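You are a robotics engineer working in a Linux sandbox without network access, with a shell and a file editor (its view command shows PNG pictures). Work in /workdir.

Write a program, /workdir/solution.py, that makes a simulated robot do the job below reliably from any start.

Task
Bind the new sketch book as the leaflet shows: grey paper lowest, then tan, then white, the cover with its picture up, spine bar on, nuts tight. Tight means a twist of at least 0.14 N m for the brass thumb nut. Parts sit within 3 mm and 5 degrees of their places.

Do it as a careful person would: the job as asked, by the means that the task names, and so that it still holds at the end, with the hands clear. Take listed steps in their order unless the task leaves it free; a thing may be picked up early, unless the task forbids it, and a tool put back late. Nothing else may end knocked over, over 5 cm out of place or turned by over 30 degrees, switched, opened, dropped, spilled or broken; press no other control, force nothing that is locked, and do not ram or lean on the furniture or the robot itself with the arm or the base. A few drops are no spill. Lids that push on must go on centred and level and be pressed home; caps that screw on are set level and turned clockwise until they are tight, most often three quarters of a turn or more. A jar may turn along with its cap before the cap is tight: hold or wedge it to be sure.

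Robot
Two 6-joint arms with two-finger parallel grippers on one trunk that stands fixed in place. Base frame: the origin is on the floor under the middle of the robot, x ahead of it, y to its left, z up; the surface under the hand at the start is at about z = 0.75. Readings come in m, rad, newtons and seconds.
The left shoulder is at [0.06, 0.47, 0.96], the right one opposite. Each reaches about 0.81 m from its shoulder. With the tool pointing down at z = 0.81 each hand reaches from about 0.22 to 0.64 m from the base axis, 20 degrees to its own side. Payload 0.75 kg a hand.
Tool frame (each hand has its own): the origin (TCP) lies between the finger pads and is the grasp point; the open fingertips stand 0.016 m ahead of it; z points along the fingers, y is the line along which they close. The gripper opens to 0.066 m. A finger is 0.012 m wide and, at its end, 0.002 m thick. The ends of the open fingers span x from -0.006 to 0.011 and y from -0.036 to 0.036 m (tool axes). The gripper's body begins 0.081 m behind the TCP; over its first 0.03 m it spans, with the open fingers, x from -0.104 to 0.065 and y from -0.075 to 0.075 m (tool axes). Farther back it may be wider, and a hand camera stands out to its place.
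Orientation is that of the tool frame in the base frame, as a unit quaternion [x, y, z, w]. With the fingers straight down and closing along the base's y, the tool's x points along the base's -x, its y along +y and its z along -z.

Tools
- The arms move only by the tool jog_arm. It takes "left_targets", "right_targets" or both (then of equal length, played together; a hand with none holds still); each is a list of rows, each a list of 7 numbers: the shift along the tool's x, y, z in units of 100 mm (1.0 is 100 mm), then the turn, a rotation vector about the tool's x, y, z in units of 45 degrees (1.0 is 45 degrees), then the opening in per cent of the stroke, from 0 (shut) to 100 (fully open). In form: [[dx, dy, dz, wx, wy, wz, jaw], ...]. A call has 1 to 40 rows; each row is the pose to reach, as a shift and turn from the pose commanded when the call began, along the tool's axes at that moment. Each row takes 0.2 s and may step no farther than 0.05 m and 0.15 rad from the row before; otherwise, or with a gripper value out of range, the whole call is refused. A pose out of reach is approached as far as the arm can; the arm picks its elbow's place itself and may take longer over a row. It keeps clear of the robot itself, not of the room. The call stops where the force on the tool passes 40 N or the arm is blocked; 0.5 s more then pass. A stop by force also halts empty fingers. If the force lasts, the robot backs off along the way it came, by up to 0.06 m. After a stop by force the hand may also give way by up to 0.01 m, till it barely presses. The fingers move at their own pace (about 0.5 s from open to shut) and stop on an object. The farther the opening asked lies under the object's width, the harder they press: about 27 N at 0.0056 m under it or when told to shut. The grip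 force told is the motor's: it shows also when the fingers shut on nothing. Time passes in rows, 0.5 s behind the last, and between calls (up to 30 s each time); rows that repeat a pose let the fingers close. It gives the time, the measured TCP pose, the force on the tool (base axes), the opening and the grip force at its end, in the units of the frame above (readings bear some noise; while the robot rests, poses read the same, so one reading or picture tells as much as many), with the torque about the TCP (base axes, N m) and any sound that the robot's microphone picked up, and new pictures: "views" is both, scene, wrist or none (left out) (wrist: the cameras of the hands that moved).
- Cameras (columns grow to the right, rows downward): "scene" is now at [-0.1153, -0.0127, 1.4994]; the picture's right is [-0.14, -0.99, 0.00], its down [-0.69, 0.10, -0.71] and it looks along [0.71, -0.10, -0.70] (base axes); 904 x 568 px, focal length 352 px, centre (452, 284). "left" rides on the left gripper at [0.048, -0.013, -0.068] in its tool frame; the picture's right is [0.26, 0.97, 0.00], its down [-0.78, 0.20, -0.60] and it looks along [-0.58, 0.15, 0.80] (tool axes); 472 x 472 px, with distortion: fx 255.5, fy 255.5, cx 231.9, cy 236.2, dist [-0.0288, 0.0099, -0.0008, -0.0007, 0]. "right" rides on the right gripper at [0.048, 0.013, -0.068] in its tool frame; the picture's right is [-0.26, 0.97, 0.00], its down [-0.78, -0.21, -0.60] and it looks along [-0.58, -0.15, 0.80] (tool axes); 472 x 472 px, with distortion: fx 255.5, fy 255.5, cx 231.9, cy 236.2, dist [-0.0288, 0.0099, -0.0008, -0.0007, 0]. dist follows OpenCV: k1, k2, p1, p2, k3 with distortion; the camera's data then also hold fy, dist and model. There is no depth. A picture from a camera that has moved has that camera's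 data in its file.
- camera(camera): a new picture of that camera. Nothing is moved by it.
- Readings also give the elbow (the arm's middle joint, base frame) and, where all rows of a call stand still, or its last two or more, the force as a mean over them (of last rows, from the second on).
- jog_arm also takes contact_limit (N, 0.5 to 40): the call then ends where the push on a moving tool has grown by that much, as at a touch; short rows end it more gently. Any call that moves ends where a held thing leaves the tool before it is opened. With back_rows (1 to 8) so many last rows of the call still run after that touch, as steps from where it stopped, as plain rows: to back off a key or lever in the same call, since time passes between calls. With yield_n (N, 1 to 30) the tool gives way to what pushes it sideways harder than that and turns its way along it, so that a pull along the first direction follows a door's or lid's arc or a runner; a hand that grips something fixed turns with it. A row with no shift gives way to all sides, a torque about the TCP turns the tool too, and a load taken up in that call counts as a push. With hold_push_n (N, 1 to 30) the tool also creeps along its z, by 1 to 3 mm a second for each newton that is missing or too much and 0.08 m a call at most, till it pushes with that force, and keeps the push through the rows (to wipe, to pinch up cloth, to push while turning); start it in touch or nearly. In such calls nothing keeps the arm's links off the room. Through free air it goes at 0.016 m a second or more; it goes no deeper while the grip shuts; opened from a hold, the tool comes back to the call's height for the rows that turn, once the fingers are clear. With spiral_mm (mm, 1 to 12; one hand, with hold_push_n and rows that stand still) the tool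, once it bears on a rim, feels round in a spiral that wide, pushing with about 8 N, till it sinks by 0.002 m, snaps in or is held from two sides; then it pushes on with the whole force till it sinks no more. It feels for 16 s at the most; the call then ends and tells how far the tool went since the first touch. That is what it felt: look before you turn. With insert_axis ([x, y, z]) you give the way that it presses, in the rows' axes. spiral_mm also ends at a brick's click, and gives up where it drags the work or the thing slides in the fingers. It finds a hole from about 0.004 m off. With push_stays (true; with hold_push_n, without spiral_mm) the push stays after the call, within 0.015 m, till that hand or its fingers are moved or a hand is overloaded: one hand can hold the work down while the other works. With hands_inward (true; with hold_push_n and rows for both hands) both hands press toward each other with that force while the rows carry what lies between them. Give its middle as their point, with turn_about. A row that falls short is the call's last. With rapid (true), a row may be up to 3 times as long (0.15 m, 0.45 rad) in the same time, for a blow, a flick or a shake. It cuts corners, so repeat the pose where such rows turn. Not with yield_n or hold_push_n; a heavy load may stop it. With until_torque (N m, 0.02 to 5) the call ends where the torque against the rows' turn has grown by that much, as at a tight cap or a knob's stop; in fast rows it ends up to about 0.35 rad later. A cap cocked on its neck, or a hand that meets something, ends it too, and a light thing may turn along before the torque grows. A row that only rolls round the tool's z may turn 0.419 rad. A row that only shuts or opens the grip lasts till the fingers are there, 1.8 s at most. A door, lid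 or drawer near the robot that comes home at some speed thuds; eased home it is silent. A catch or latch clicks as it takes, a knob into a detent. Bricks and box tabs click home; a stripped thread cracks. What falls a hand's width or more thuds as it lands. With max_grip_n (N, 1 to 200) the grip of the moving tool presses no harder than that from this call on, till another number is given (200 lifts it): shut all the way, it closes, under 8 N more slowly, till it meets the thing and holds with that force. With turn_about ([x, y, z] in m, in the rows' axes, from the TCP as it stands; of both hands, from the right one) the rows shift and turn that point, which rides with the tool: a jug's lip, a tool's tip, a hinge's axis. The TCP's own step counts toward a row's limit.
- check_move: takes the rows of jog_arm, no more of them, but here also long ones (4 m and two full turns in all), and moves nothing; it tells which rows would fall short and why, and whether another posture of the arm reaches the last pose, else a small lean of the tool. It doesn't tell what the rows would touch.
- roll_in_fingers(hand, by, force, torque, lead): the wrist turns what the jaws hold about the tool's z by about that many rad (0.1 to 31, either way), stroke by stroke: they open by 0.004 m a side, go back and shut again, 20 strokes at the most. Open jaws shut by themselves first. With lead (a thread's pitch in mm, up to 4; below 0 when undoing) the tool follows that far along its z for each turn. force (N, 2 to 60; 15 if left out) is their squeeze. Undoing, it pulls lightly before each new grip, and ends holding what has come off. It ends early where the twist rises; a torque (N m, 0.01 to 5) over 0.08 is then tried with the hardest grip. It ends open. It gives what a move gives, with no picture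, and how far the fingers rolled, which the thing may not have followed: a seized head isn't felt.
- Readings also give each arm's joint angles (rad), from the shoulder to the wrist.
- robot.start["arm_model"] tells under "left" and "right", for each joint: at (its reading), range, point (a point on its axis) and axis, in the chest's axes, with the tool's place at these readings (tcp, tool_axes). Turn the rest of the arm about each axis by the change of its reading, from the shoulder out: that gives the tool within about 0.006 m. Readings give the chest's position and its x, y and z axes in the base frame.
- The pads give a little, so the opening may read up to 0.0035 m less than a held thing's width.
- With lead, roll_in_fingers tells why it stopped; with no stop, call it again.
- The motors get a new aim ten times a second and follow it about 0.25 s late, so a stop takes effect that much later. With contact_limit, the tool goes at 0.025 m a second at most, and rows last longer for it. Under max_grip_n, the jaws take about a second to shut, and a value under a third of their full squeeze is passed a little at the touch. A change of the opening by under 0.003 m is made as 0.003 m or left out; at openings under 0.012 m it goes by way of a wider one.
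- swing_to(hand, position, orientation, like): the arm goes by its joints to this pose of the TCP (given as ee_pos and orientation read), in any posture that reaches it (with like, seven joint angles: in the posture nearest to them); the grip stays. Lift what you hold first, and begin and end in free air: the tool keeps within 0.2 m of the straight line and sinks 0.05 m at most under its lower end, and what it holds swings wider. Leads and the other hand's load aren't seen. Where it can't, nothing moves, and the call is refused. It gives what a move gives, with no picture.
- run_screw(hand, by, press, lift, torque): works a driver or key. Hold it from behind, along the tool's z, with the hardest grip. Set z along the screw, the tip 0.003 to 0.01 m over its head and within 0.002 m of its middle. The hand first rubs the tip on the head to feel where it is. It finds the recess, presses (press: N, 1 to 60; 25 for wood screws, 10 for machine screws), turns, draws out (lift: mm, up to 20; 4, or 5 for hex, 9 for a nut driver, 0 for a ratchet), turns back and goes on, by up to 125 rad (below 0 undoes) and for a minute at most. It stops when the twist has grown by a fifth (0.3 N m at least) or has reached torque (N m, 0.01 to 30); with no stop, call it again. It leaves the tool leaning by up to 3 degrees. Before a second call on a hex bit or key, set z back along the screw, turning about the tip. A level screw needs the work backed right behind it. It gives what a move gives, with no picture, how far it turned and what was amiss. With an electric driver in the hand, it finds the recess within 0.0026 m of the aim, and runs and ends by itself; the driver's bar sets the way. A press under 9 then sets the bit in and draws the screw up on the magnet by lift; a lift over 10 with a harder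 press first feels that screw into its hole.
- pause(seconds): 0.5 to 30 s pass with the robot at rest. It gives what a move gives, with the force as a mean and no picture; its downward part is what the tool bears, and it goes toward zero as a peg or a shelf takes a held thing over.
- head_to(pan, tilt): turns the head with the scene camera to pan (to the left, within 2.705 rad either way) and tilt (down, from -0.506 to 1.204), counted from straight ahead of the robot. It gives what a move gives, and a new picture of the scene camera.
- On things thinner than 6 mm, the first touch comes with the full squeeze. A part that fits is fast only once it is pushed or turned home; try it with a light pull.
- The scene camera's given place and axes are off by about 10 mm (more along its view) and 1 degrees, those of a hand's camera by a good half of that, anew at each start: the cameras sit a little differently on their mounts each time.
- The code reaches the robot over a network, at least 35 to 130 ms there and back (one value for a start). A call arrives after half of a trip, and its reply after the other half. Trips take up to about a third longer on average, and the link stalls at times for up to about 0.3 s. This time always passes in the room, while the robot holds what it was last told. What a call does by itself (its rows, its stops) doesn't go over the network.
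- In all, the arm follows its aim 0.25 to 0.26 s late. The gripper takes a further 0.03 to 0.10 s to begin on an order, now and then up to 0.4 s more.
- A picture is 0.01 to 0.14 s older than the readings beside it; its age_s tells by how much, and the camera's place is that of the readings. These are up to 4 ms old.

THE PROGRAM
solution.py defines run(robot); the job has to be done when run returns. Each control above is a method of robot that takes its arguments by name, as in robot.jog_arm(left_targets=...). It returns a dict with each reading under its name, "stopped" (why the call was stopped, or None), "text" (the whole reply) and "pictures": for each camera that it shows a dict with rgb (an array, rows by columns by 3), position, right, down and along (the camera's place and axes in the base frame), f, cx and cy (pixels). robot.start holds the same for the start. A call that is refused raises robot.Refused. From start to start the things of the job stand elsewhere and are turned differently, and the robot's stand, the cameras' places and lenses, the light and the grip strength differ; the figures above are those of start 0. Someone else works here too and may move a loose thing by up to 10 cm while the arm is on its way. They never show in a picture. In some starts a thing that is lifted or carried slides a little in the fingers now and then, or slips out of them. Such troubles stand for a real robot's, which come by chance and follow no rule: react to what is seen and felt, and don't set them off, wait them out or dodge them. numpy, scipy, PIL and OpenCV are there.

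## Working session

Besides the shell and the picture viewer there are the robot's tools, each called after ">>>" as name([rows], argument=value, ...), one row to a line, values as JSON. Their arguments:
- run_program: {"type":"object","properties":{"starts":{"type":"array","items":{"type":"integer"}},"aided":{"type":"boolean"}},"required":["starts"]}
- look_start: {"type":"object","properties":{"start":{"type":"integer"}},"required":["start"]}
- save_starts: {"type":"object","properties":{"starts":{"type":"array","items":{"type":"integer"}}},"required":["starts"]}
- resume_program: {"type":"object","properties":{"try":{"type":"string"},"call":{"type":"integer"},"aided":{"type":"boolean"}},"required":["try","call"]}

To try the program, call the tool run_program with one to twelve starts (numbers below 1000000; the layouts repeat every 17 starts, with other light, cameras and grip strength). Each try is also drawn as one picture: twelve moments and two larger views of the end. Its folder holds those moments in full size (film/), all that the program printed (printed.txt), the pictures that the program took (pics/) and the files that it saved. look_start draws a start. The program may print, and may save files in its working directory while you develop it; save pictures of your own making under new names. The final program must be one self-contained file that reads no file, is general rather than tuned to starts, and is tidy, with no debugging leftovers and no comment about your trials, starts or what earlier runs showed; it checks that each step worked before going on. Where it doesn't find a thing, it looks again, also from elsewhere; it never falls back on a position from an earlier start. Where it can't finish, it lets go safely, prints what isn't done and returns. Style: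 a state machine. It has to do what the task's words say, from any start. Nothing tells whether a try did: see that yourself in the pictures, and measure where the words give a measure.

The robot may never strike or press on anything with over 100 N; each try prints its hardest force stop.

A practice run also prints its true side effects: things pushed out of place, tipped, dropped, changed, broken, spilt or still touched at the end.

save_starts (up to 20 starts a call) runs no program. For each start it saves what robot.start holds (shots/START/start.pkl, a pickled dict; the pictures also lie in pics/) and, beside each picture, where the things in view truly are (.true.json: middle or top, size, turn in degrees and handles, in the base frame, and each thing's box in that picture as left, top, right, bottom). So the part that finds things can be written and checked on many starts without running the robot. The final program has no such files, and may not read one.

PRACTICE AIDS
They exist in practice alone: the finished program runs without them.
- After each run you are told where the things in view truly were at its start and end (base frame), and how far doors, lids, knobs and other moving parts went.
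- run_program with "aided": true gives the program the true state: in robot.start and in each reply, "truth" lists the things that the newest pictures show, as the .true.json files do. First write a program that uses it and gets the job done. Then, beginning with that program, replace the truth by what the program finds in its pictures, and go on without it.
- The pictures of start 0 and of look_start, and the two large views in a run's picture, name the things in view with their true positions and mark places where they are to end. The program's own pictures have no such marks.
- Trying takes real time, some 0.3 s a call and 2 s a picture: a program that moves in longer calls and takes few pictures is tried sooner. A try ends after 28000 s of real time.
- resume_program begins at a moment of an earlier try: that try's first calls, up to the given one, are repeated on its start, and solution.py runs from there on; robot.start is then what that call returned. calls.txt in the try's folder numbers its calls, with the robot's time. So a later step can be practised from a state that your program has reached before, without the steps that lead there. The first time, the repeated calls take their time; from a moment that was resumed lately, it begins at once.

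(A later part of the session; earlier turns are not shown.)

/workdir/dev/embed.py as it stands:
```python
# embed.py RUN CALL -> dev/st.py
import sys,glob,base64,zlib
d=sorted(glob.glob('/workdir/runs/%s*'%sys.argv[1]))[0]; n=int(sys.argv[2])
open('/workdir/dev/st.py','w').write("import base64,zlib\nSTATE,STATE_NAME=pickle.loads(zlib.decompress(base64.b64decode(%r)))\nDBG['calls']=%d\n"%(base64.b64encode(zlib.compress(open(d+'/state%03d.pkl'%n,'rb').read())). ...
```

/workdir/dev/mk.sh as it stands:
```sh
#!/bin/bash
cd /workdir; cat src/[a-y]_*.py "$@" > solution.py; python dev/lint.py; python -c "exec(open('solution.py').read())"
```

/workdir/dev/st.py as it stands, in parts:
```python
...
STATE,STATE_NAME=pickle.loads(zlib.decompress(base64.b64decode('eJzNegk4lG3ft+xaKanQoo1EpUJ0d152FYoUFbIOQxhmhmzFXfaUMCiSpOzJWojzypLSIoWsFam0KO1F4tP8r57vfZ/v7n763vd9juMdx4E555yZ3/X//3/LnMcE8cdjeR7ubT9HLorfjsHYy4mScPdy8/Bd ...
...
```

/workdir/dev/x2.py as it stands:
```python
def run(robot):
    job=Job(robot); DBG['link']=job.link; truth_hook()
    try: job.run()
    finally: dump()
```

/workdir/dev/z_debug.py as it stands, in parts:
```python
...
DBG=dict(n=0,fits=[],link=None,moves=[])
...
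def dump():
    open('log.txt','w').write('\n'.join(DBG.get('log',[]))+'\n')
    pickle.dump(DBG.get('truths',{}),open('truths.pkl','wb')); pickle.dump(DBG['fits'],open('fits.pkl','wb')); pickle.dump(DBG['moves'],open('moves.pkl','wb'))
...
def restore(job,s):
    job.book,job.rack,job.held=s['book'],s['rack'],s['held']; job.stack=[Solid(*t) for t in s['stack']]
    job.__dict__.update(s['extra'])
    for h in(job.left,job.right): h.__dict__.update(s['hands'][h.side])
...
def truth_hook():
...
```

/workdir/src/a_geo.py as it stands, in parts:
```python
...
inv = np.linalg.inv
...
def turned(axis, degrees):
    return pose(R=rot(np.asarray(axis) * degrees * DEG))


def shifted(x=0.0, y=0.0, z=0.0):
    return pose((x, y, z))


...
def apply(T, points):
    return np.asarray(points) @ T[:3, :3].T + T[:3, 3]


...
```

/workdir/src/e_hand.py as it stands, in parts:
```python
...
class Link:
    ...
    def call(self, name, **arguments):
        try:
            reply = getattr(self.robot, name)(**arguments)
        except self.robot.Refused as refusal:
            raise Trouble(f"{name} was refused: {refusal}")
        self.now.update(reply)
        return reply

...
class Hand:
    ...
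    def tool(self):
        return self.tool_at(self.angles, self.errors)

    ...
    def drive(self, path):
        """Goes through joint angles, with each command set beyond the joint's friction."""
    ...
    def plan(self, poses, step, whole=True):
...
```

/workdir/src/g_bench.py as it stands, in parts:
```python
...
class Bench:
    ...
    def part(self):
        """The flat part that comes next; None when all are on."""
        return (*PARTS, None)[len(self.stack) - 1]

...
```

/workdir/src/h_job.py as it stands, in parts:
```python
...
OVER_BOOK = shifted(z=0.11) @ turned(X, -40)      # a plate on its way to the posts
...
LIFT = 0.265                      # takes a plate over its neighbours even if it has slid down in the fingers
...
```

>>> run_program(starts=[0,1,2,3,4,5,6,7,8,9,10,11], aided=true)

```text
start 0: the program ran to its end; ended at 56 s after 36 calls; force stops 0; side effects: sb grey is still touched; picture: runs/048_start0/film.png
truly, at the start (base frame, m): back cover with posts middle [0.475, -0.045, 0.804], turned -90.0 degrees; grey paper block middle [0.465, -0.295, 0.86], turned 161.0 degrees; tan paper block middle [0.465, -0.385, 0.86], turned 139.0 degrees; white paper block middle [0.465, -0.25, 0.86], turned 147.0 degrees; front cover with daisies middle [0.465, -0.338, 0.863], turned 90.0 degrees; spine bar middle [0.465, 0.13, 0.776], turned -90.0 degrees; brass thumb nut middle [0.543, 0.226, 0.769], turned 48.0 degrees; brass thumb nut middle [0.502, 0.076, 0.769], turned -131.0 degrees; brass thumb nut middle [0.317, 0.269, 0.769], turned 124.0 degrees; binding drawing board middle [0.565, -0.08, 0.773], turned -90.0 degrees; leaflet middle [0.722, -0.08, 0.895], turned -90.0 degrees
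truly, at the end (base frame, m): back cover with posts middle [0.475, -0.045, 0.804], turned -90.0 degrees; grey paper block middle [0.483, -0.088, 0.834], turned -96.0 degrees; tan paper block middle [0.465, -0.385, 0.86], turned -169.0 degrees; white paper block middle [0.465, -0.25, 0.86], turned -169.0 degrees; front cover with daisies middle [0.465, -0.338, 0.863], turned 90.0 degrees; spine bar middle [0.465, 0.13, 0.776], turned -90.0 degrees; brass thumb nut middle [0.543, 0.226, 0.769], turned 48.0 degrees; brass thumb nut middle [0.502, 0.076, 0.769], turned -131.0 degrees; brass thumb nut middle [0.317, 0.269, 0.769], turned 124.0 degrees; binding drawing board middle [0.565, -0.08, 0.773], turned -90.0 degrees; leaflet middle [0.722, -0.08, 0.895], turned -90.0 degrees
drop at 18 of 20
[-0.9 33.3 91.0 | -23.8 0.4 0.0]
grey [ 0.008 -0.043  0.055] -96.0 41
tan  [-0.01  -0.34   0.081] -169.0 90
whit [-0.01  -0.205  0.081] -169.0 90
fron [-0.01  -0.293  0.084] 90.0 91

start 1: the program ran to its end; ended at 59 s after 38 calls; force stops 0; side effects: none; picture: runs/048_start1/film.png
truly, at the start (base frame, m): back cover with posts middle [0.425, -0.045, 0.804], turned -90.0 degrees; grey paper block middle [0.415, -0.295, 0.86], turned 161.0 degrees; tan paper block middle [0.415, -0.385, 0.86], turned 140.0 degrees; white paper block middle [0.415, -0.25, 0.86], turned 147.0 degrees; front cover with daisies middle [0.415, -0.338, 0.863], turned 90.0 degrees; spine bar middle [0.415, 0.13, 0.776], turned -90.0 degrees; brass thumb nut middle [0.387, 0.229, 0.769], turned -152.0 degrees; brass thumb nut middle [0.283, 0.224, 0.769], turned 30.0 degrees; brass thumb nut middle [0.513, 0.096, 0.769], turned -126.0 degrees; binding drawing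 board middle [0.515, -0.08, 0.773], turned -90.0 degrees
truly, at the end (base frame, m): back cover with posts middle [0.425, -0.044, 0.805], turned -90.0 degrees; grey paper block middle [0.367, -0.186, 0.831], turned -90.0 degrees; tan paper block middle [0.415, -0.385, 0.86], turned -169.0 degrees; white paper block middle [0.415, -0.253, 0.861], turned -89.0 degrees; front cover with daisies middle [0.415, -0.338, 0.863], turned 90.0 degrees; spine bar middle [0.415, 0.13, 0.776], turned -90.0 degrees; brass thumb nut middle [0.387, 0.229, 0.769], turned -152.0 degrees; brass thumb nut middle [0.283, 0.224, 0.769], turned 30.0 degrees; brass thumb nut middle [0.513, 0.096, 0.769], turned -126.0 degrees; binding drawing board middle [0.515, -0.08, 0.773], turned -90.0 degrees; leaflet middle [0.672, -0.08, 0.895], turned -90.0 degrees
drop at 5 of 20
[-10.6 -122.4 265.7 | -69.9 0.2 0.0]
grey [-0.058 -0.141  0.052] -90.0 46
tan  [-0.01  -0.34   0.081] -169.0 90
whit [-0.01  -0.208  0.082] -89.0 88
fron [-0.01  -0.293  0.084] 90.0 91

start 2: the program ran to its end; ended at 54 s after 34 calls; force stops 0; side effects: sb grey is still touched; picture: runs/048_start2/film.png
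truly, at the start (base frame, m): back cover with posts middle [0.525, 0.005, 0.804], turned -90.0 degrees; grey paper block middle [0.515, -0.245, 0.86], turned 165.0 degrees; tan paper block middle [0.515, -0.335, 0.86], turned 140.0 degrees; white paper block middle [0.515, -0.2, 0.86], turned 149.0 degrees; front cover with daisies middle [0.515, -0.288, 0.863], turned 90.0 degrees; spine bar middle [0.515, 0.18, 0.776], turned -90.0 degrees; brass thumb nut middle [0.56, 0.352, 0.756], turned 87.0 degrees; brass thumb nut middle [0.664, 0.227, 0.769], turned 48.0 degrees; brass thumb nut middle [0.408, 0.152, 0.769], turned 110.0 degrees; binding drawing board middle [0.615, -0.03, 0.773], turned -90.0 degrees; daisy card set middle [0.64, -0.707, 0.759], turned -93.0 degrees
truly, at the end (base frame, m): back cover with posts middle [0.525, 0.005, 0.804], turned -90.0 degrees; grey paper block middle [0.529, -0.021, 0.848], turned -91.0 degrees; tan paper block middle [0.515, -0.335, 0.86], turned -163.0 degrees; white paper block middle [0.515, -0.2, 0.86], turned -163.0 degrees; front cover with daisies middle [0.515, -0.288, 0.863], turned 90.0 degrees; spine bar middle [0.515, 0.18, 0.776], turned -90.0 degrees; brass thumb nut middle [0.56, 0.352, 0.756], turned 87.0 degrees; brass thumb nut middle [0.664, 0.227, 0.769], turned 48.0 degrees; brass thumb nut middle [0.408, 0.152, 0.769], turned 110.0 degrees; binding drawing board middle [0.615, -0.03, 0.773], turned -90.0 degrees; leaflet middle [0.772, -0.03, 0.895], turned -90.0 degrees
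drop at 16 of 20
[2.1 18.7 101.8 | -31.6 0.2 -0.1]
grey [ 0.004 -0.026  0.069] -91.0 30
tan  [-0.01  -0.34   0.081] -163.0 90
whit [-0.01  -0.205  0.081] -163.0 90
fron [-0.01  -0.293  0.084] 90.0 91

start 3: the program ran to its end; ended at 58 s after 36 calls; force stops 0; side effects: sb grey is still touched; picture: runs/048_start3/film.png
truly, at the start (base frame, m): back cover with posts middle [0.475, 0.055, 0.804], turned -90.0 degrees; grey paper block middle [0.465, -0.195, 0.86], turned 164.0 degrees; tan paper block middle [0.465, -0.285, 0.86], turned 144.0 degrees; white paper block middle [0.465, -0.15, 0.86], turned 151.0 degrees; front cover with daisies middle [0.465, -0.238, 0.863], turned 90.0 degrees; spine bar middle [0.465, 0.23, 0.776], turned -90.0 degrees; brass thumb nut middle [0.35, 0.334, 0.769], turned -21.0 degrees; brass thumb nut middle [0.342, 0.218, 0.769], turned -161.0 degrees; brass thumb nut middle [0.311, 0.311, 0.769], turned -99.0 degrees; binding drawing board middle [0.565, 0.02, 0.773], turned -90.0 degrees; leaflet middle [0.722, 0.02, 0.895], turned -90.0 degrees
truly, at the end (base frame, m): back cover with posts middle [0.475, 0.055, 0.804], turned -90.0 degrees; grey paper block middle [0.459, 0.013, 0.859], turned -110.0 degrees; tan paper block middle [0.465, -0.285, 0.86], turned -173.0 degrees; white paper block middle [0.465, -0.15, 0.86], turned -173.0 degrees; front cover with daisies middle [0.465, -0.238, 0.863], turned 90.0 degrees; spine bar middle [0.465, 0.23, 0.776], turned -90.0 degrees; brass thumb nut middle [0.35, 0.334, 0.769], turned -21.0 degrees; brass thumb nut middle [0.342, 0.218, 0.769], turned -161.0 degrees; brass thumb nut middle [0.311, 0.311, 0.769], turned -99.0 degrees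; binding drawing board middle [0.565, 0.02, 0.773], turned -90.0 degrees; leaflet middle [0.722, 0.02, 0.895], turned -90.0 degrees
drop at 13 of 20
[-2.2 -13.1 125.2 | -43.4 0.5 0.2]
grey [-0.016 -0.042  0.08 ] -110.0 47
tan  [-0.01  -0.34   0.081] -173.0 90
whit [-0.01  -0.205  0.081] -173.0 90
fron [-0.01  -0.293  0.084] 90.0 91

start 4: the program ran to its end; ended at 57 s after 35 calls; force stops 0; side effects: sb grey is still touched; picture: runs/048_start4/film.png
truly, at the start (base frame, m): back cover with posts middle [0.475, 0.005, 0.804], turned -90.0 degrees; grey paper block middle [0.465, -0.245, 0.86], turned -122.0 degrees; tan paper block middle [0.465, -0.335, 0.86], turned -113.0 degrees; white paper block middle [0.465, -0.2, 0.86], turned -116.0 degrees; front cover with daisies middle [0.465, -0.288, 0.863], turned 90.0 degrees; spine bar middle [0.465, 0.18, 0.776], turned -90.0 degrees; brass thumb nut middle [0.296, 0.127, 0.759], turned -132.0 degrees; brass thumb nut middle [0.552, 0.381, 0.756], turned -78.0 degrees; brass thumb nut middle [0.459, 0.352, 0.756], turned 2.0 degrees; daisy card set middle [0.59, -0.707, 0.759], turned -93.0 degrees; red paint tin middle [0.69, -0.707, 0.76], turned -87.0 degrees
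truly, at the end (base frame, m): back cover with posts middle [0.475, 0.005, 0.804], turned -90.0 degrees; grey paper block middle [0.477, -0.022, 0.848], turned -92.0 degrees; tan paper block middle [0.465, -0.335, 0.86], turned -154.0 degrees; white paper block middle [0.465, -0.2, 0.86], turned -154.0 degrees; front cover with daisies middle [0.465, -0.288, 0.863], turned 90.0 degrees; spine bar middle [0.465, 0.18, 0.776], turned -90.0 degrees; brass thumb nut middle [0.296, 0.127, 0.759], turned -132.0 degrees; brass thumb nut middle [0.552, 0.381, 0.756], turned -78.0 degrees; brass thumb nut middle [0.459, 0.352, 0.756], turned 2.0 degrees; binding drawing board middle [0.565, -0.03, 0.773], turned -90.0 degrees; leaflet middle [0.722, -0.03, 0.895], turned -90.0 degrees
drop at 16 of 20
[0.3 18.1 100.1 | -31.7 0.1 -0.1]
grey [ 0.002 -0.027  0.069] -92.0 30
tan  [-0.01  -0.34   0.081] -154.0 90
whit [-0.01  -0.205  0.081] -154.0 90
fron [-0.01  -0.293  0.084] 90.0 91

start 5: the program ran to its end; ended at 53 s after 35 calls; force stops 0; side effects: sb grey is still touched; picture: runs/048_start5/film.png
truly, at the start (base frame, m): back cover with posts middle [0.475, 0.055, 0.804], turned -90.0 degrees; grey paper block middle [0.465, -0.195, 0.86], turned 166.0 degrees; tan paper block middle [0.465, -0.285, 0.86], turned 138.0 degrees; white paper block middle [0.465, -0.15, 0.86], turned 147.0 degrees; front cover with daisies middle [0.465, -0.238, 0.863], turned 90.0 degrees; spine bar middle [0.465, 0.23, 0.776], turned -90.0 degrees; brass thumb nut middle [0.463, 0.436, 0.756], turned -9.0 degrees; brass thumb nut middle [0.321, 0.406, 0.756], turned -98.0 degrees; brass thumb nut middle [0.635, 0.312, 0.769], turned 170.0 degrees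; daisy card set middle [0.59, -0.657, 0.759], turned -93.0 degrees; binding drawing board middle [0.565, 0.02, 0.773], turned -90.0 degrees; red paint tin middle [0.69, -0.657, 0.76], turned -87.0 degrees
truly, at the end (base frame, m): back cover with posts middle [0.475, 0.055, 0.804], turned -90.0 degrees; grey paper block middle [0.472, 0.03, 0.85], turned -95.0 degrees; tan paper block middle [0.465, -0.285, 0.86], turned -157.0 degrees; white paper block middle [0.465, -0.15, 0.86], turned -157.0 degrees; front cover with daisies middle [0.465, -0.238, 0.863], turned 90.0 degrees; spine bar middle [0.465, 0.23, 0.776], turned -90.0 degrees; brass thumb nut middle [0.463, 0.436, 0.756], turned -9.0 degrees; brass thumb nut middle [0.321, 0.406, 0.756], turned -98.0 degrees; brass thumb nut middle [0.635, 0.312, 0.769], turned 170.0 degrees; binding drawing board middle [0.565, 0.02, 0.773], turned -90.0 degrees; leaflet middle [0.722, 0.02, 0.895], turned -90.0 degrees
drop at 15 of 20
[-0.8 10.8 104.7 | -35.8 0.4 0.1]
grey [-0.003 -0.025  0.071] -95.0 39
tan  [-0.01  -0.34   0.081] -157.0 90
whit [-0.01  -0.205  0.081] -157.0 90
fron [-0.01  -0.293  0.084] 90.0 91

start 6: the program ran to its end; ended at 57 s after 36 calls; force stops 0; side effects: sb grey is still touched; picture: runs/048_start6/film.png
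truly, at the start (base frame, m): back cover with posts middle [0.425, -0.095, 0.804], turned -90.0 degrees; grey paper block middle [0.415, -0.345, 0.86], turned 167.0 degrees; tan paper block middle [0.415, -0.435, 0.86], turned 143.0 degrees; white paper block middle [0.415, -0.3, 0.86], turned 152.0 degrees; front cover with daisies middle [0.415, -0.388, 0.863], turned 90.0 degrees; spine bar middle [0.415, 0.08, 0.776], turned -90.0 degrees; brass thumb nut middle [0.299, 0.025, 0.769], turned -146.0 degrees; brass thumb nut middle [0.373, 0.123, 0.769], turned 121.0 degrees; brass thumb nut middle [0.422, 0.293, 0.756], turned 125.0 degrees; binding drawing board middle [0.515, -0.13, 0.773], turned -90.0 degrees; leaflet middle [0.672, -0.13, 0.895], turned -90.0 degrees
truly, at the end (base frame, m): back cover with posts middle [0.425, -0.095, 0.804], turned -90.0 degrees; grey paper block middle [0.416, -0.151, 0.869], turned -106.0 degrees; tan paper block middle [0.415, -0.435, 0.86], turned -165.0 degrees; white paper block middle [0.415, -0.3, 0.86], turned -165.0 degrees; front cover with daisies middle [0.415, -0.388, 0.863], turned 90.0 degrees; spine bar middle [0.415, 0.08, 0.776], turned -90.0 degrees; brass thumb nut middle [0.299, 0.025, 0.769], turned -146.0 degrees; brass thumb nut middle [0.373, 0.123, 0.769], turned 121.0 degrees; brass thumb nut middle [0.422, 0.293, 0.756], turned 125.0 degrees; binding drawing board middle [0.515, -0.13, 0.773], turned -90.0 degrees; leaflet middle [0.672, -0.13, 0.895], turned -90.0 degrees
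drop at 12 of 20
[-0.7 -24.4 146.0 | -46.2 -0.0 -0.3]
grey [-0.009 -0.056  0.09 ] -106.0 57
tan  [-0.01  -0.34   0.081] -165.0 90
whit [-0.01  -0.205  0.081] -165.0 90
fron [-0.01  -0.293  0.084] 90.0 91

start 7: the program ran to its end; ended at 54 s after 36 calls; force stops 0; side effects: none; picture: runs/048_start7/film.png
truly, at the start (base frame, m): back cover with posts middle [0.475, 0.055, 0.804], turned -90.0 degrees; grey paper block middle [0.465, -0.195, 0.86], turned 164.0 degrees; tan paper block middle [0.465, -0.285, 0.86], turned 144.0 degrees; white paper block middle [0.465, -0.15, 0.86], turned 151.0 degrees; front cover with daisies middle [0.465, -0.238, 0.863], turned 90.0 degrees; spine bar middle [0.465, 0.23, 0.776], turned -90.0 degrees; brass thumb nut middle [0.334, 0.353, 0.769], turned -82.0 degrees; brass thumb nut middle [0.355, 0.175, 0.769], turned -92.0 degrees; brass thumb nut middle [0.34, 0.287, 0.769], turned 83.0 degrees; daisy card set middle [0.59, -0.657, 0.759], turned -93.0 degrees; red paint tin middle [0.69, -0.657, 0.76], turned -87.0 degrees
truly, at the end (base frame, m): back cover with posts middle [0.475, 0.038, 0.804], turned -90.0 degrees; grey paper block middle [0.432, -0.097, 0.84], turned -90.0 degrees; tan paper block middle [0.465, -0.285, 0.86], turned -166.0 degrees; white paper block middle [0.465, -0.153, 0.861], turned -90.0 degrees; front cover with daisies middle [0.465, -0.238, 0.863], turned 90.0 degrees; spine bar middle [0.465, 0.23, 0.776], turned -90.0 degrees; brass thumb nut middle [0.334, 0.353, 0.769], turned -82.0 degrees; brass thumb nut middle [0.355, 0.175, 0.769], turned -92.0 degrees; brass thumb nut middle [0.34, 0.287, 0.769], turned 83.0 degrees; binding drawing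 board middle [0.565, 0.02, 0.773], turned -90.0 degrees; leaflet middle [0.722, 0.02, 0.895], turned -90.0 degrees
drop at 7 of 20
[-8.2 -91.2 232.6 | -62.9 0.4 -0.2]
grey [-0.043 -0.152  0.061] -90.0 55
tan  [-0.01  -0.34   0.081] -166.0 90
whit [-0.01  -0.208  0.082] -90.0 88
fron [-0.01  -0.293  0.084] 90.0 91

start 8: the program ran to its end; ended at 51 s after 34 calls; force stops 0; side effects: none; picture: runs/048_start8/film.png
truly, at the start (base frame, m): back cover with posts middle [0.475, 0.005, 0.804], turned -90.0 degrees; grey paper block middle [0.465, -0.245, 0.86], turned 162.0 degrees; tan paper block middle [0.465, -0.335, 0.86], turned 140.0 degrees; white paper block middle [0.465, -0.2, 0.86], turned 148.0 degrees; front cover with daisies middle [0.465, -0.288, 0.863], turned 90.0 degrees; spine bar middle [0.465, 0.18, 0.776], turned -90.0 degrees; brass thumb nut middle [0.416, 0.314, 0.769], turned 146.0 degrees; brass thumb nut middle [0.334, 0.082, 0.769], turned 30.0 degrees; brass thumb nut middle [0.581, 0.276, 0.769], turned 149.0 degrees; binding drawing board middle [0.565, -0.03, 0.773], turned -90.0 degrees; daisy card set middle [0.59, -0.707, 0.759], turned -93.0 degrees; leaflet middle [0.722, -0.03, 0.895], turned -90.0 degrees
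truly, at the end (base frame, m): back cover with posts middle [0.475, 0.005, 0.804], turned -90.0 degrees; grey paper block middle [0.434, -0.041, 0.795], turned 72.0 degrees; tan paper block middle [0.465, -0.335, 0.86], turned -169.0 degrees; white paper block middle [0.465, -0.2, 0.86], turned 100.0 degrees; front cover with daisies middle [0.465, -0.288, 0.863], turned 90.0 degrees; spine bar middle [0.465, 0.18, 0.776], turned -90.0 degrees; brass thumb nut middle [0.416, 0.314, 0.769], turned 146.0 degrees; brass thumb nut middle [0.334, 0.082, 0.769], turned 30.0 degrees; brass thumb nut middle [0.581, 0.276, 0.769], turned 149.0 degrees; binding drawing board middle [0.565, -0.03, 0.773], turned -90.0 degrees; leaflet middle [0.722, -0.03, 0.895], turned -90.0 degrees
drop at 2 of 20
[-12.0 -199.5 272.4 | -82.0 1.0 0.2]
grey [-0.041 -0.046  0.016] 72.0 177
tan  [-0.01  -0.34   0.081] -169.0 90
whit [-0.01  -0.205  0.081] 100.0 90
fron [-0.01  -0.293  0.084] 90.0 91

start 9: the program ran to its end; ended at 56 s after 36 calls; force stops 0; side effects: none; picture: runs/048_start9/film.png
truly, at the start (base frame, m): back cover with posts middle [0.425, -0.045, 0.804], turned -90.0 degrees; grey paper block middle [0.415, -0.295, 0.86], turned 163.0 degrees; tan paper block middle [0.415, -0.385, 0.86], turned 139.0 degrees; white paper block middle [0.415, -0.25, 0.86], turned 147.0 degrees; front cover with daisies middle [0.415, -0.338, 0.863], turned 90.0 degrees; spine bar middle [0.415, 0.13, 0.776], turned -90.0 degrees; brass thumb nut middle [0.519, 0.258, 0.769], turned 148.0 degrees; brass thumb nut middle [0.529, 0.031, 0.769], turned -48.0 degrees; brass thumb nut middle [0.335, 0.058, 0.769], turned 4.0 degrees; binding drawing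 board middle [0.515, -0.08, 0.773], turned -90.0 degrees; leaflet middle [0.672, -0.08, 0.895], turned -90.0 degrees
truly, at the end (base frame, m): back cover with posts middle [0.425, -0.045, 0.804], turned -90.0 degrees; grey paper block middle [0.389, -0.138, 0.792], turned 104.0 degrees; tan paper block middle [0.415, -0.385, 0.86], turned -163.0 degrees; white paper block middle [0.415, -0.25, 0.86], turned -161.0 degrees; front cover with daisies middle [0.415, -0.338, 0.863], turned 90.0 degrees; spine bar middle [0.415, 0.13, 0.776], turned -90.0 degrees; brass thumb nut middle [0.519, 0.258, 0.769], turned 148.0 degrees; brass thumb nut middle [0.529, 0.031, 0.769], turned -48.0 degrees; brass thumb nut middle [0.335, 0.058, 0.769], turned 4.0 degrees; binding drawing board middle [0.515, -0.08, 0.773], turned -90.0 degrees; leaflet middle [0.672, -0.08, 0.895], turned -90.0 degrees
drop at 7 of 20
[-8.7 -91.0 228.5 | -63.1 0.1 0.0]
grey [-0.036 -0.093  0.013] 104.0 175
tan  [-0.01  -0.34   0.081] -163.0 90
whit [-0.01  -0.205  0.081] -161.0 90
fron [-0.01  -0.293  0.084] 90.0 91

start 10: the program ran to its end; ended at 54 s after 35 calls; force stops 0; side effects: none; picture: runs/048_start10/film.png
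truly, at the start (base frame, m): back cover with posts middle [0.425, 0.005, 0.804], turned -90.0 degrees; grey paper block middle [0.415, -0.245, 0.86], turned 161.0 degrees; tan paper block middle [0.415, -0.335, 0.86], turned 138.0 degrees; white paper block middle [0.415, -0.2, 0.86], turned 146.0 degrees; front cover with daisies middle [0.415, -0.288, 0.863], turned 90.0 degrees; spine bar middle [0.415, 0.18, 0.776], turned -90.0 degrees; brass thumb nut middle [0.331, 0.315, 0.769], turned -77.0 degrees; brass thumb nut middle [0.49, 0.364, 0.756], turned -13.0 degrees; brass thumb nut middle [0.557, 0.277, 0.769], turned 32.0 degrees; binding drawing board middle [0.515, -0.03, 0.773], turned -90.0 degrees; leaflet middle [0.672, -0.03, 0.895], turned -90.0 degrees
truly, at the end (base frame, m): back cover with posts middle [0.425, 0.005, 0.804], turned -90.0 degrees; grey paper block middle [0.333, -0.104, 0.787], turned -81.0 degrees; tan paper block middle [0.415, -0.335, 0.86], turned -164.0 degrees; white paper block middle [0.415, -0.2, 0.86], turned -90.0 degrees; front cover with daisies middle [0.415, -0.288, 0.863], turned 90.0 degrees; spine bar middle [0.415, 0.18, 0.776], turned -90.0 degrees; brass thumb nut middle [0.331, 0.315, 0.769], turned -77.0 degrees; brass thumb nut middle [0.49, 0.364, 0.756], turned -13.0 degrees; brass thumb nut middle [0.557, 0.277, 0.769], turned 32.0 degrees; binding drawing board middle [0.515, -0.03, 0.773], turned -90.0 degrees; leaflet middle [0.672, -0.03, 0.895], turned -90.0 degrees
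drop at 11 of 20
[-3.0 -37.0 160.4 | -49.9 0.2 0.1]
grey [-0.092 -0.109  0.008] -81.0 18
tan  [-0.01  -0.34   0.081] -164.0 90
whit [-0.01  -0.205  0.081] -90.0 90
fron [-0.01  -0.293  0.084] 90.0 91

start 11: the program ran to its end; ended at 54 s after 35 calls; force stops 0; side effects: sb grey is still touched; picture: runs/048_start11/film.png
truly, at the start (base frame, m): back cover with posts middle [0.425, 0.055, 0.804], turned -90.0 degrees; grey paper block middle [0.415, -0.195, 0.86], turned 159.0 degrees; tan paper block middle [0.415, -0.285, 0.86], turned 137.0 degrees; white paper block middle [0.415, -0.15, 0.86], turned 145.0 degrees; front cover with daisies middle [0.415, -0.238, 0.863], turned 90.0 degrees; spine bar middle [0.415, 0.23, 0.776], turned -90.0 degrees; brass thumb nut middle [0.353, 0.359, 0.769], turned 59.0 degrees; brass thumb nut middle [0.497, 0.192, 0.769], turned -27.0 degrees; brass thumb nut middle [0.456, 0.358, 0.769], turned -6.0 degrees; binding drawing board middle [0.515, 0.02, 0.773], turned -90.0 degrees; leaflet middle [0.672, 0.02, 0.895], turned -90.0 degrees
truly, at the end (base frame, m): back cover with posts middle [0.425, 0.055, 0.804], turned -90.0 degrees; grey paper block middle [0.425, 0.026, 0.853], turned -92.0 degrees; tan paper block middle [0.415, -0.285, 0.86], turned -171.0 degrees; white paper block middle [0.415, -0.15, 0.86], turned -171.0 degrees; front cover with daisies middle [0.415, -0.238, 0.863], turned 90.0 degrees; spine bar middle [0.415, 0.23, 0.776], turned -90.0 degrees; brass thumb nut middle [0.353, 0.359, 0.769], turned 59.0 degrees; brass thumb nut middle [0.497, 0.192, 0.769], turned -27.0 degrees; brass thumb nut middle [0.456, 0.358, 0.769], turned -6.0 degrees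; binding drawing board middle [0.515, 0.02, 0.773], turned -90.0 degrees; leaflet middle [0.672, 0.02, 0.895], turned -90.0 degrees
drop at 15 of 20
[1.9 8.1 104.9 | -35.7 0.6 -0.1]
grey [ 0.    -0.029  0.074] -92.0 42
tan  [-0.01  -0.34   0.081] -171.0 90
whit [-0.01  -0.205  0.081] -171.0 90
fron [-0.01  -0.293  0.084] 90.0 91
```

```bash
cd /workdir && cat > dev/x9.py <<'EOF'
class Test(Job):
    def peek(self):
        t=self.link.call('camera',camera='scene')['truth']
        x=[x for x in t if x['name'][:4]=='tan ']
        if x:
            x=x[0]; P=self.right.tool@inv(self.held); c=np.array(x['centre'])-[0.425,0.055,0.779]
            print('%.1f'%self.link.now['time_s'],((apply(inv(P),c)-[0,-0.079,0.0025])*1000).round(0),x['yaw'],x['tilt'],self.right.width,self.link.now['right_finger_force'])
    def carry_plate(self):
        self.peek(); self.rack.pop(self.part.name, None)
        hand=self.right
        path=hand.plan([shifted(-0.01, -0.12, LIFT) @ turned(X, -70) @ self.held, OVER_BOOK @ self.held],0.025)
        for k in range(0,len(path),4):
            s=hand.drive(path[k:k+4]); self.peek()
            if s: print(s); return
def run(robot):
    job=Test(robot); DBG['link']=job.link; restore(job,STATE); truth_hook()
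    job.find_board=job.take_plate
    try: job.run()
    finally: dump()
EOF
python dev/embed.py 045_start11 64; dev/mk.sh dev/z_debug.py dev/st.py dev/x9.py
```

```text
(no output)
```

>>> resume_program(try="045_start11", call=64, aided=true)

```text
start 11: the program ran to its end; ended at 114 s after 18 calls; force stops 0; side effects: sb tan is still touched; sb tan does not stay where it was left; picture: runs/049_start11/film.png
truly, at the start (base frame, m): back cover with posts middle [0.425, 0.055, 0.804], turned -90.0 degrees; grey paper block middle [0.415, -0.195, 0.86], turned 159.0 degrees; tan paper block middle [0.415, -0.285, 0.86], turned 137.0 degrees; white paper block middle [0.415, -0.15, 0.86], turned 145.0 degrees; front cover with daisies middle [0.415, -0.238, 0.863], turned 90.0 degrees; spine bar middle [0.415, 0.23, 0.776], turned -90.0 degrees; brass thumb nut middle [0.353, 0.359, 0.769], turned 59.0 degrees; brass thumb nut middle [0.497, 0.192, 0.769], turned -27.0 degrees; brass thumb nut middle [0.456, 0.358, 0.769], turned -6.0 degrees; binding drawing board middle [0.515, 0.02, 0.773], turned -90.0 degrees; leaflet middle [0.672, 0.02, 0.895], turned -90.0 degrees
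truly, at the end (base frame, m): back cover with posts middle [0.424, 0.055, 0.804], turned -90.0 degrees; grey paper block middle [0.424, 0.056, 0.792], turned -90.0 degrees; tan paper block middle [0.426, -0.003, 0.923], turned -87.0 degrees; white paper block middle [0.415, -0.15, 0.86], turned 173.0 degrees; front cover with daisies middle [0.415, -0.238, 0.863], turned 90.0 degrees; spine bar middle [0.415, 0.23, 0.776], turned -90.0 degrees; brass thumb nut middle [0.353, 0.359, 0.769], turned 59.0 degrees; brass thumb nut middle [0.497, 0.192, 0.769], turned -27.0 degrees; brass thumb nut middle [0.456, 0.358, 0.769], turned -6.0 degrees; binding drawing board middle [0.515, 0.02, 0.773], turned -90.0 degrees; leaflet middle [0.672, 0.02, 0.895], turned -90.0 degrees
107.1 [ 1. 18. -2.] -42.0 90 0.0042 33.5
108.5 [ 2. 18. -5.] -89.0 80 0.0042 32.8
109.9 [ 0. 18. -6.] -81.0 70 0.0042 33.4
111.3 [  1.  16. -11.] -84.0 56 0.0042 33.1
112.7 [  1.  14. -14.] -86.0 43 0.0042 32.5
113.5 [ -1.  14. -13.] -87.0 40 0.0042 33.2
```

```bash
cd /workdir && dev/mk.sh dev/z_debug.py dev/x2.py; cat dev/sum.sh; rm -rf runs/048_*/pics runs/04[0-2]_*/pics
```

```text
#!/bin/bash
for d in /workdir/runs/$1*; do echo "#### $d"; grep "==\|TROUBLE\|STOPPED\|SOUND\|twists\|spots\|rest \|not placed" $d/log.txt | sed 's/np.float64//g; s/stopped in row//' | awk '/== turn_nut/{n++; next} /== (carry|bring|release|thread|check_part|take_plate|recover|survey|study_rack|find_board)/{next} {if(n){printf "turn x%d | ",n;n=0}; printf "%s | ", substr($0,1,130)} END{print ""}' | sed 's/ [0-9]*s\] */] /g; s/== //g'; done
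```

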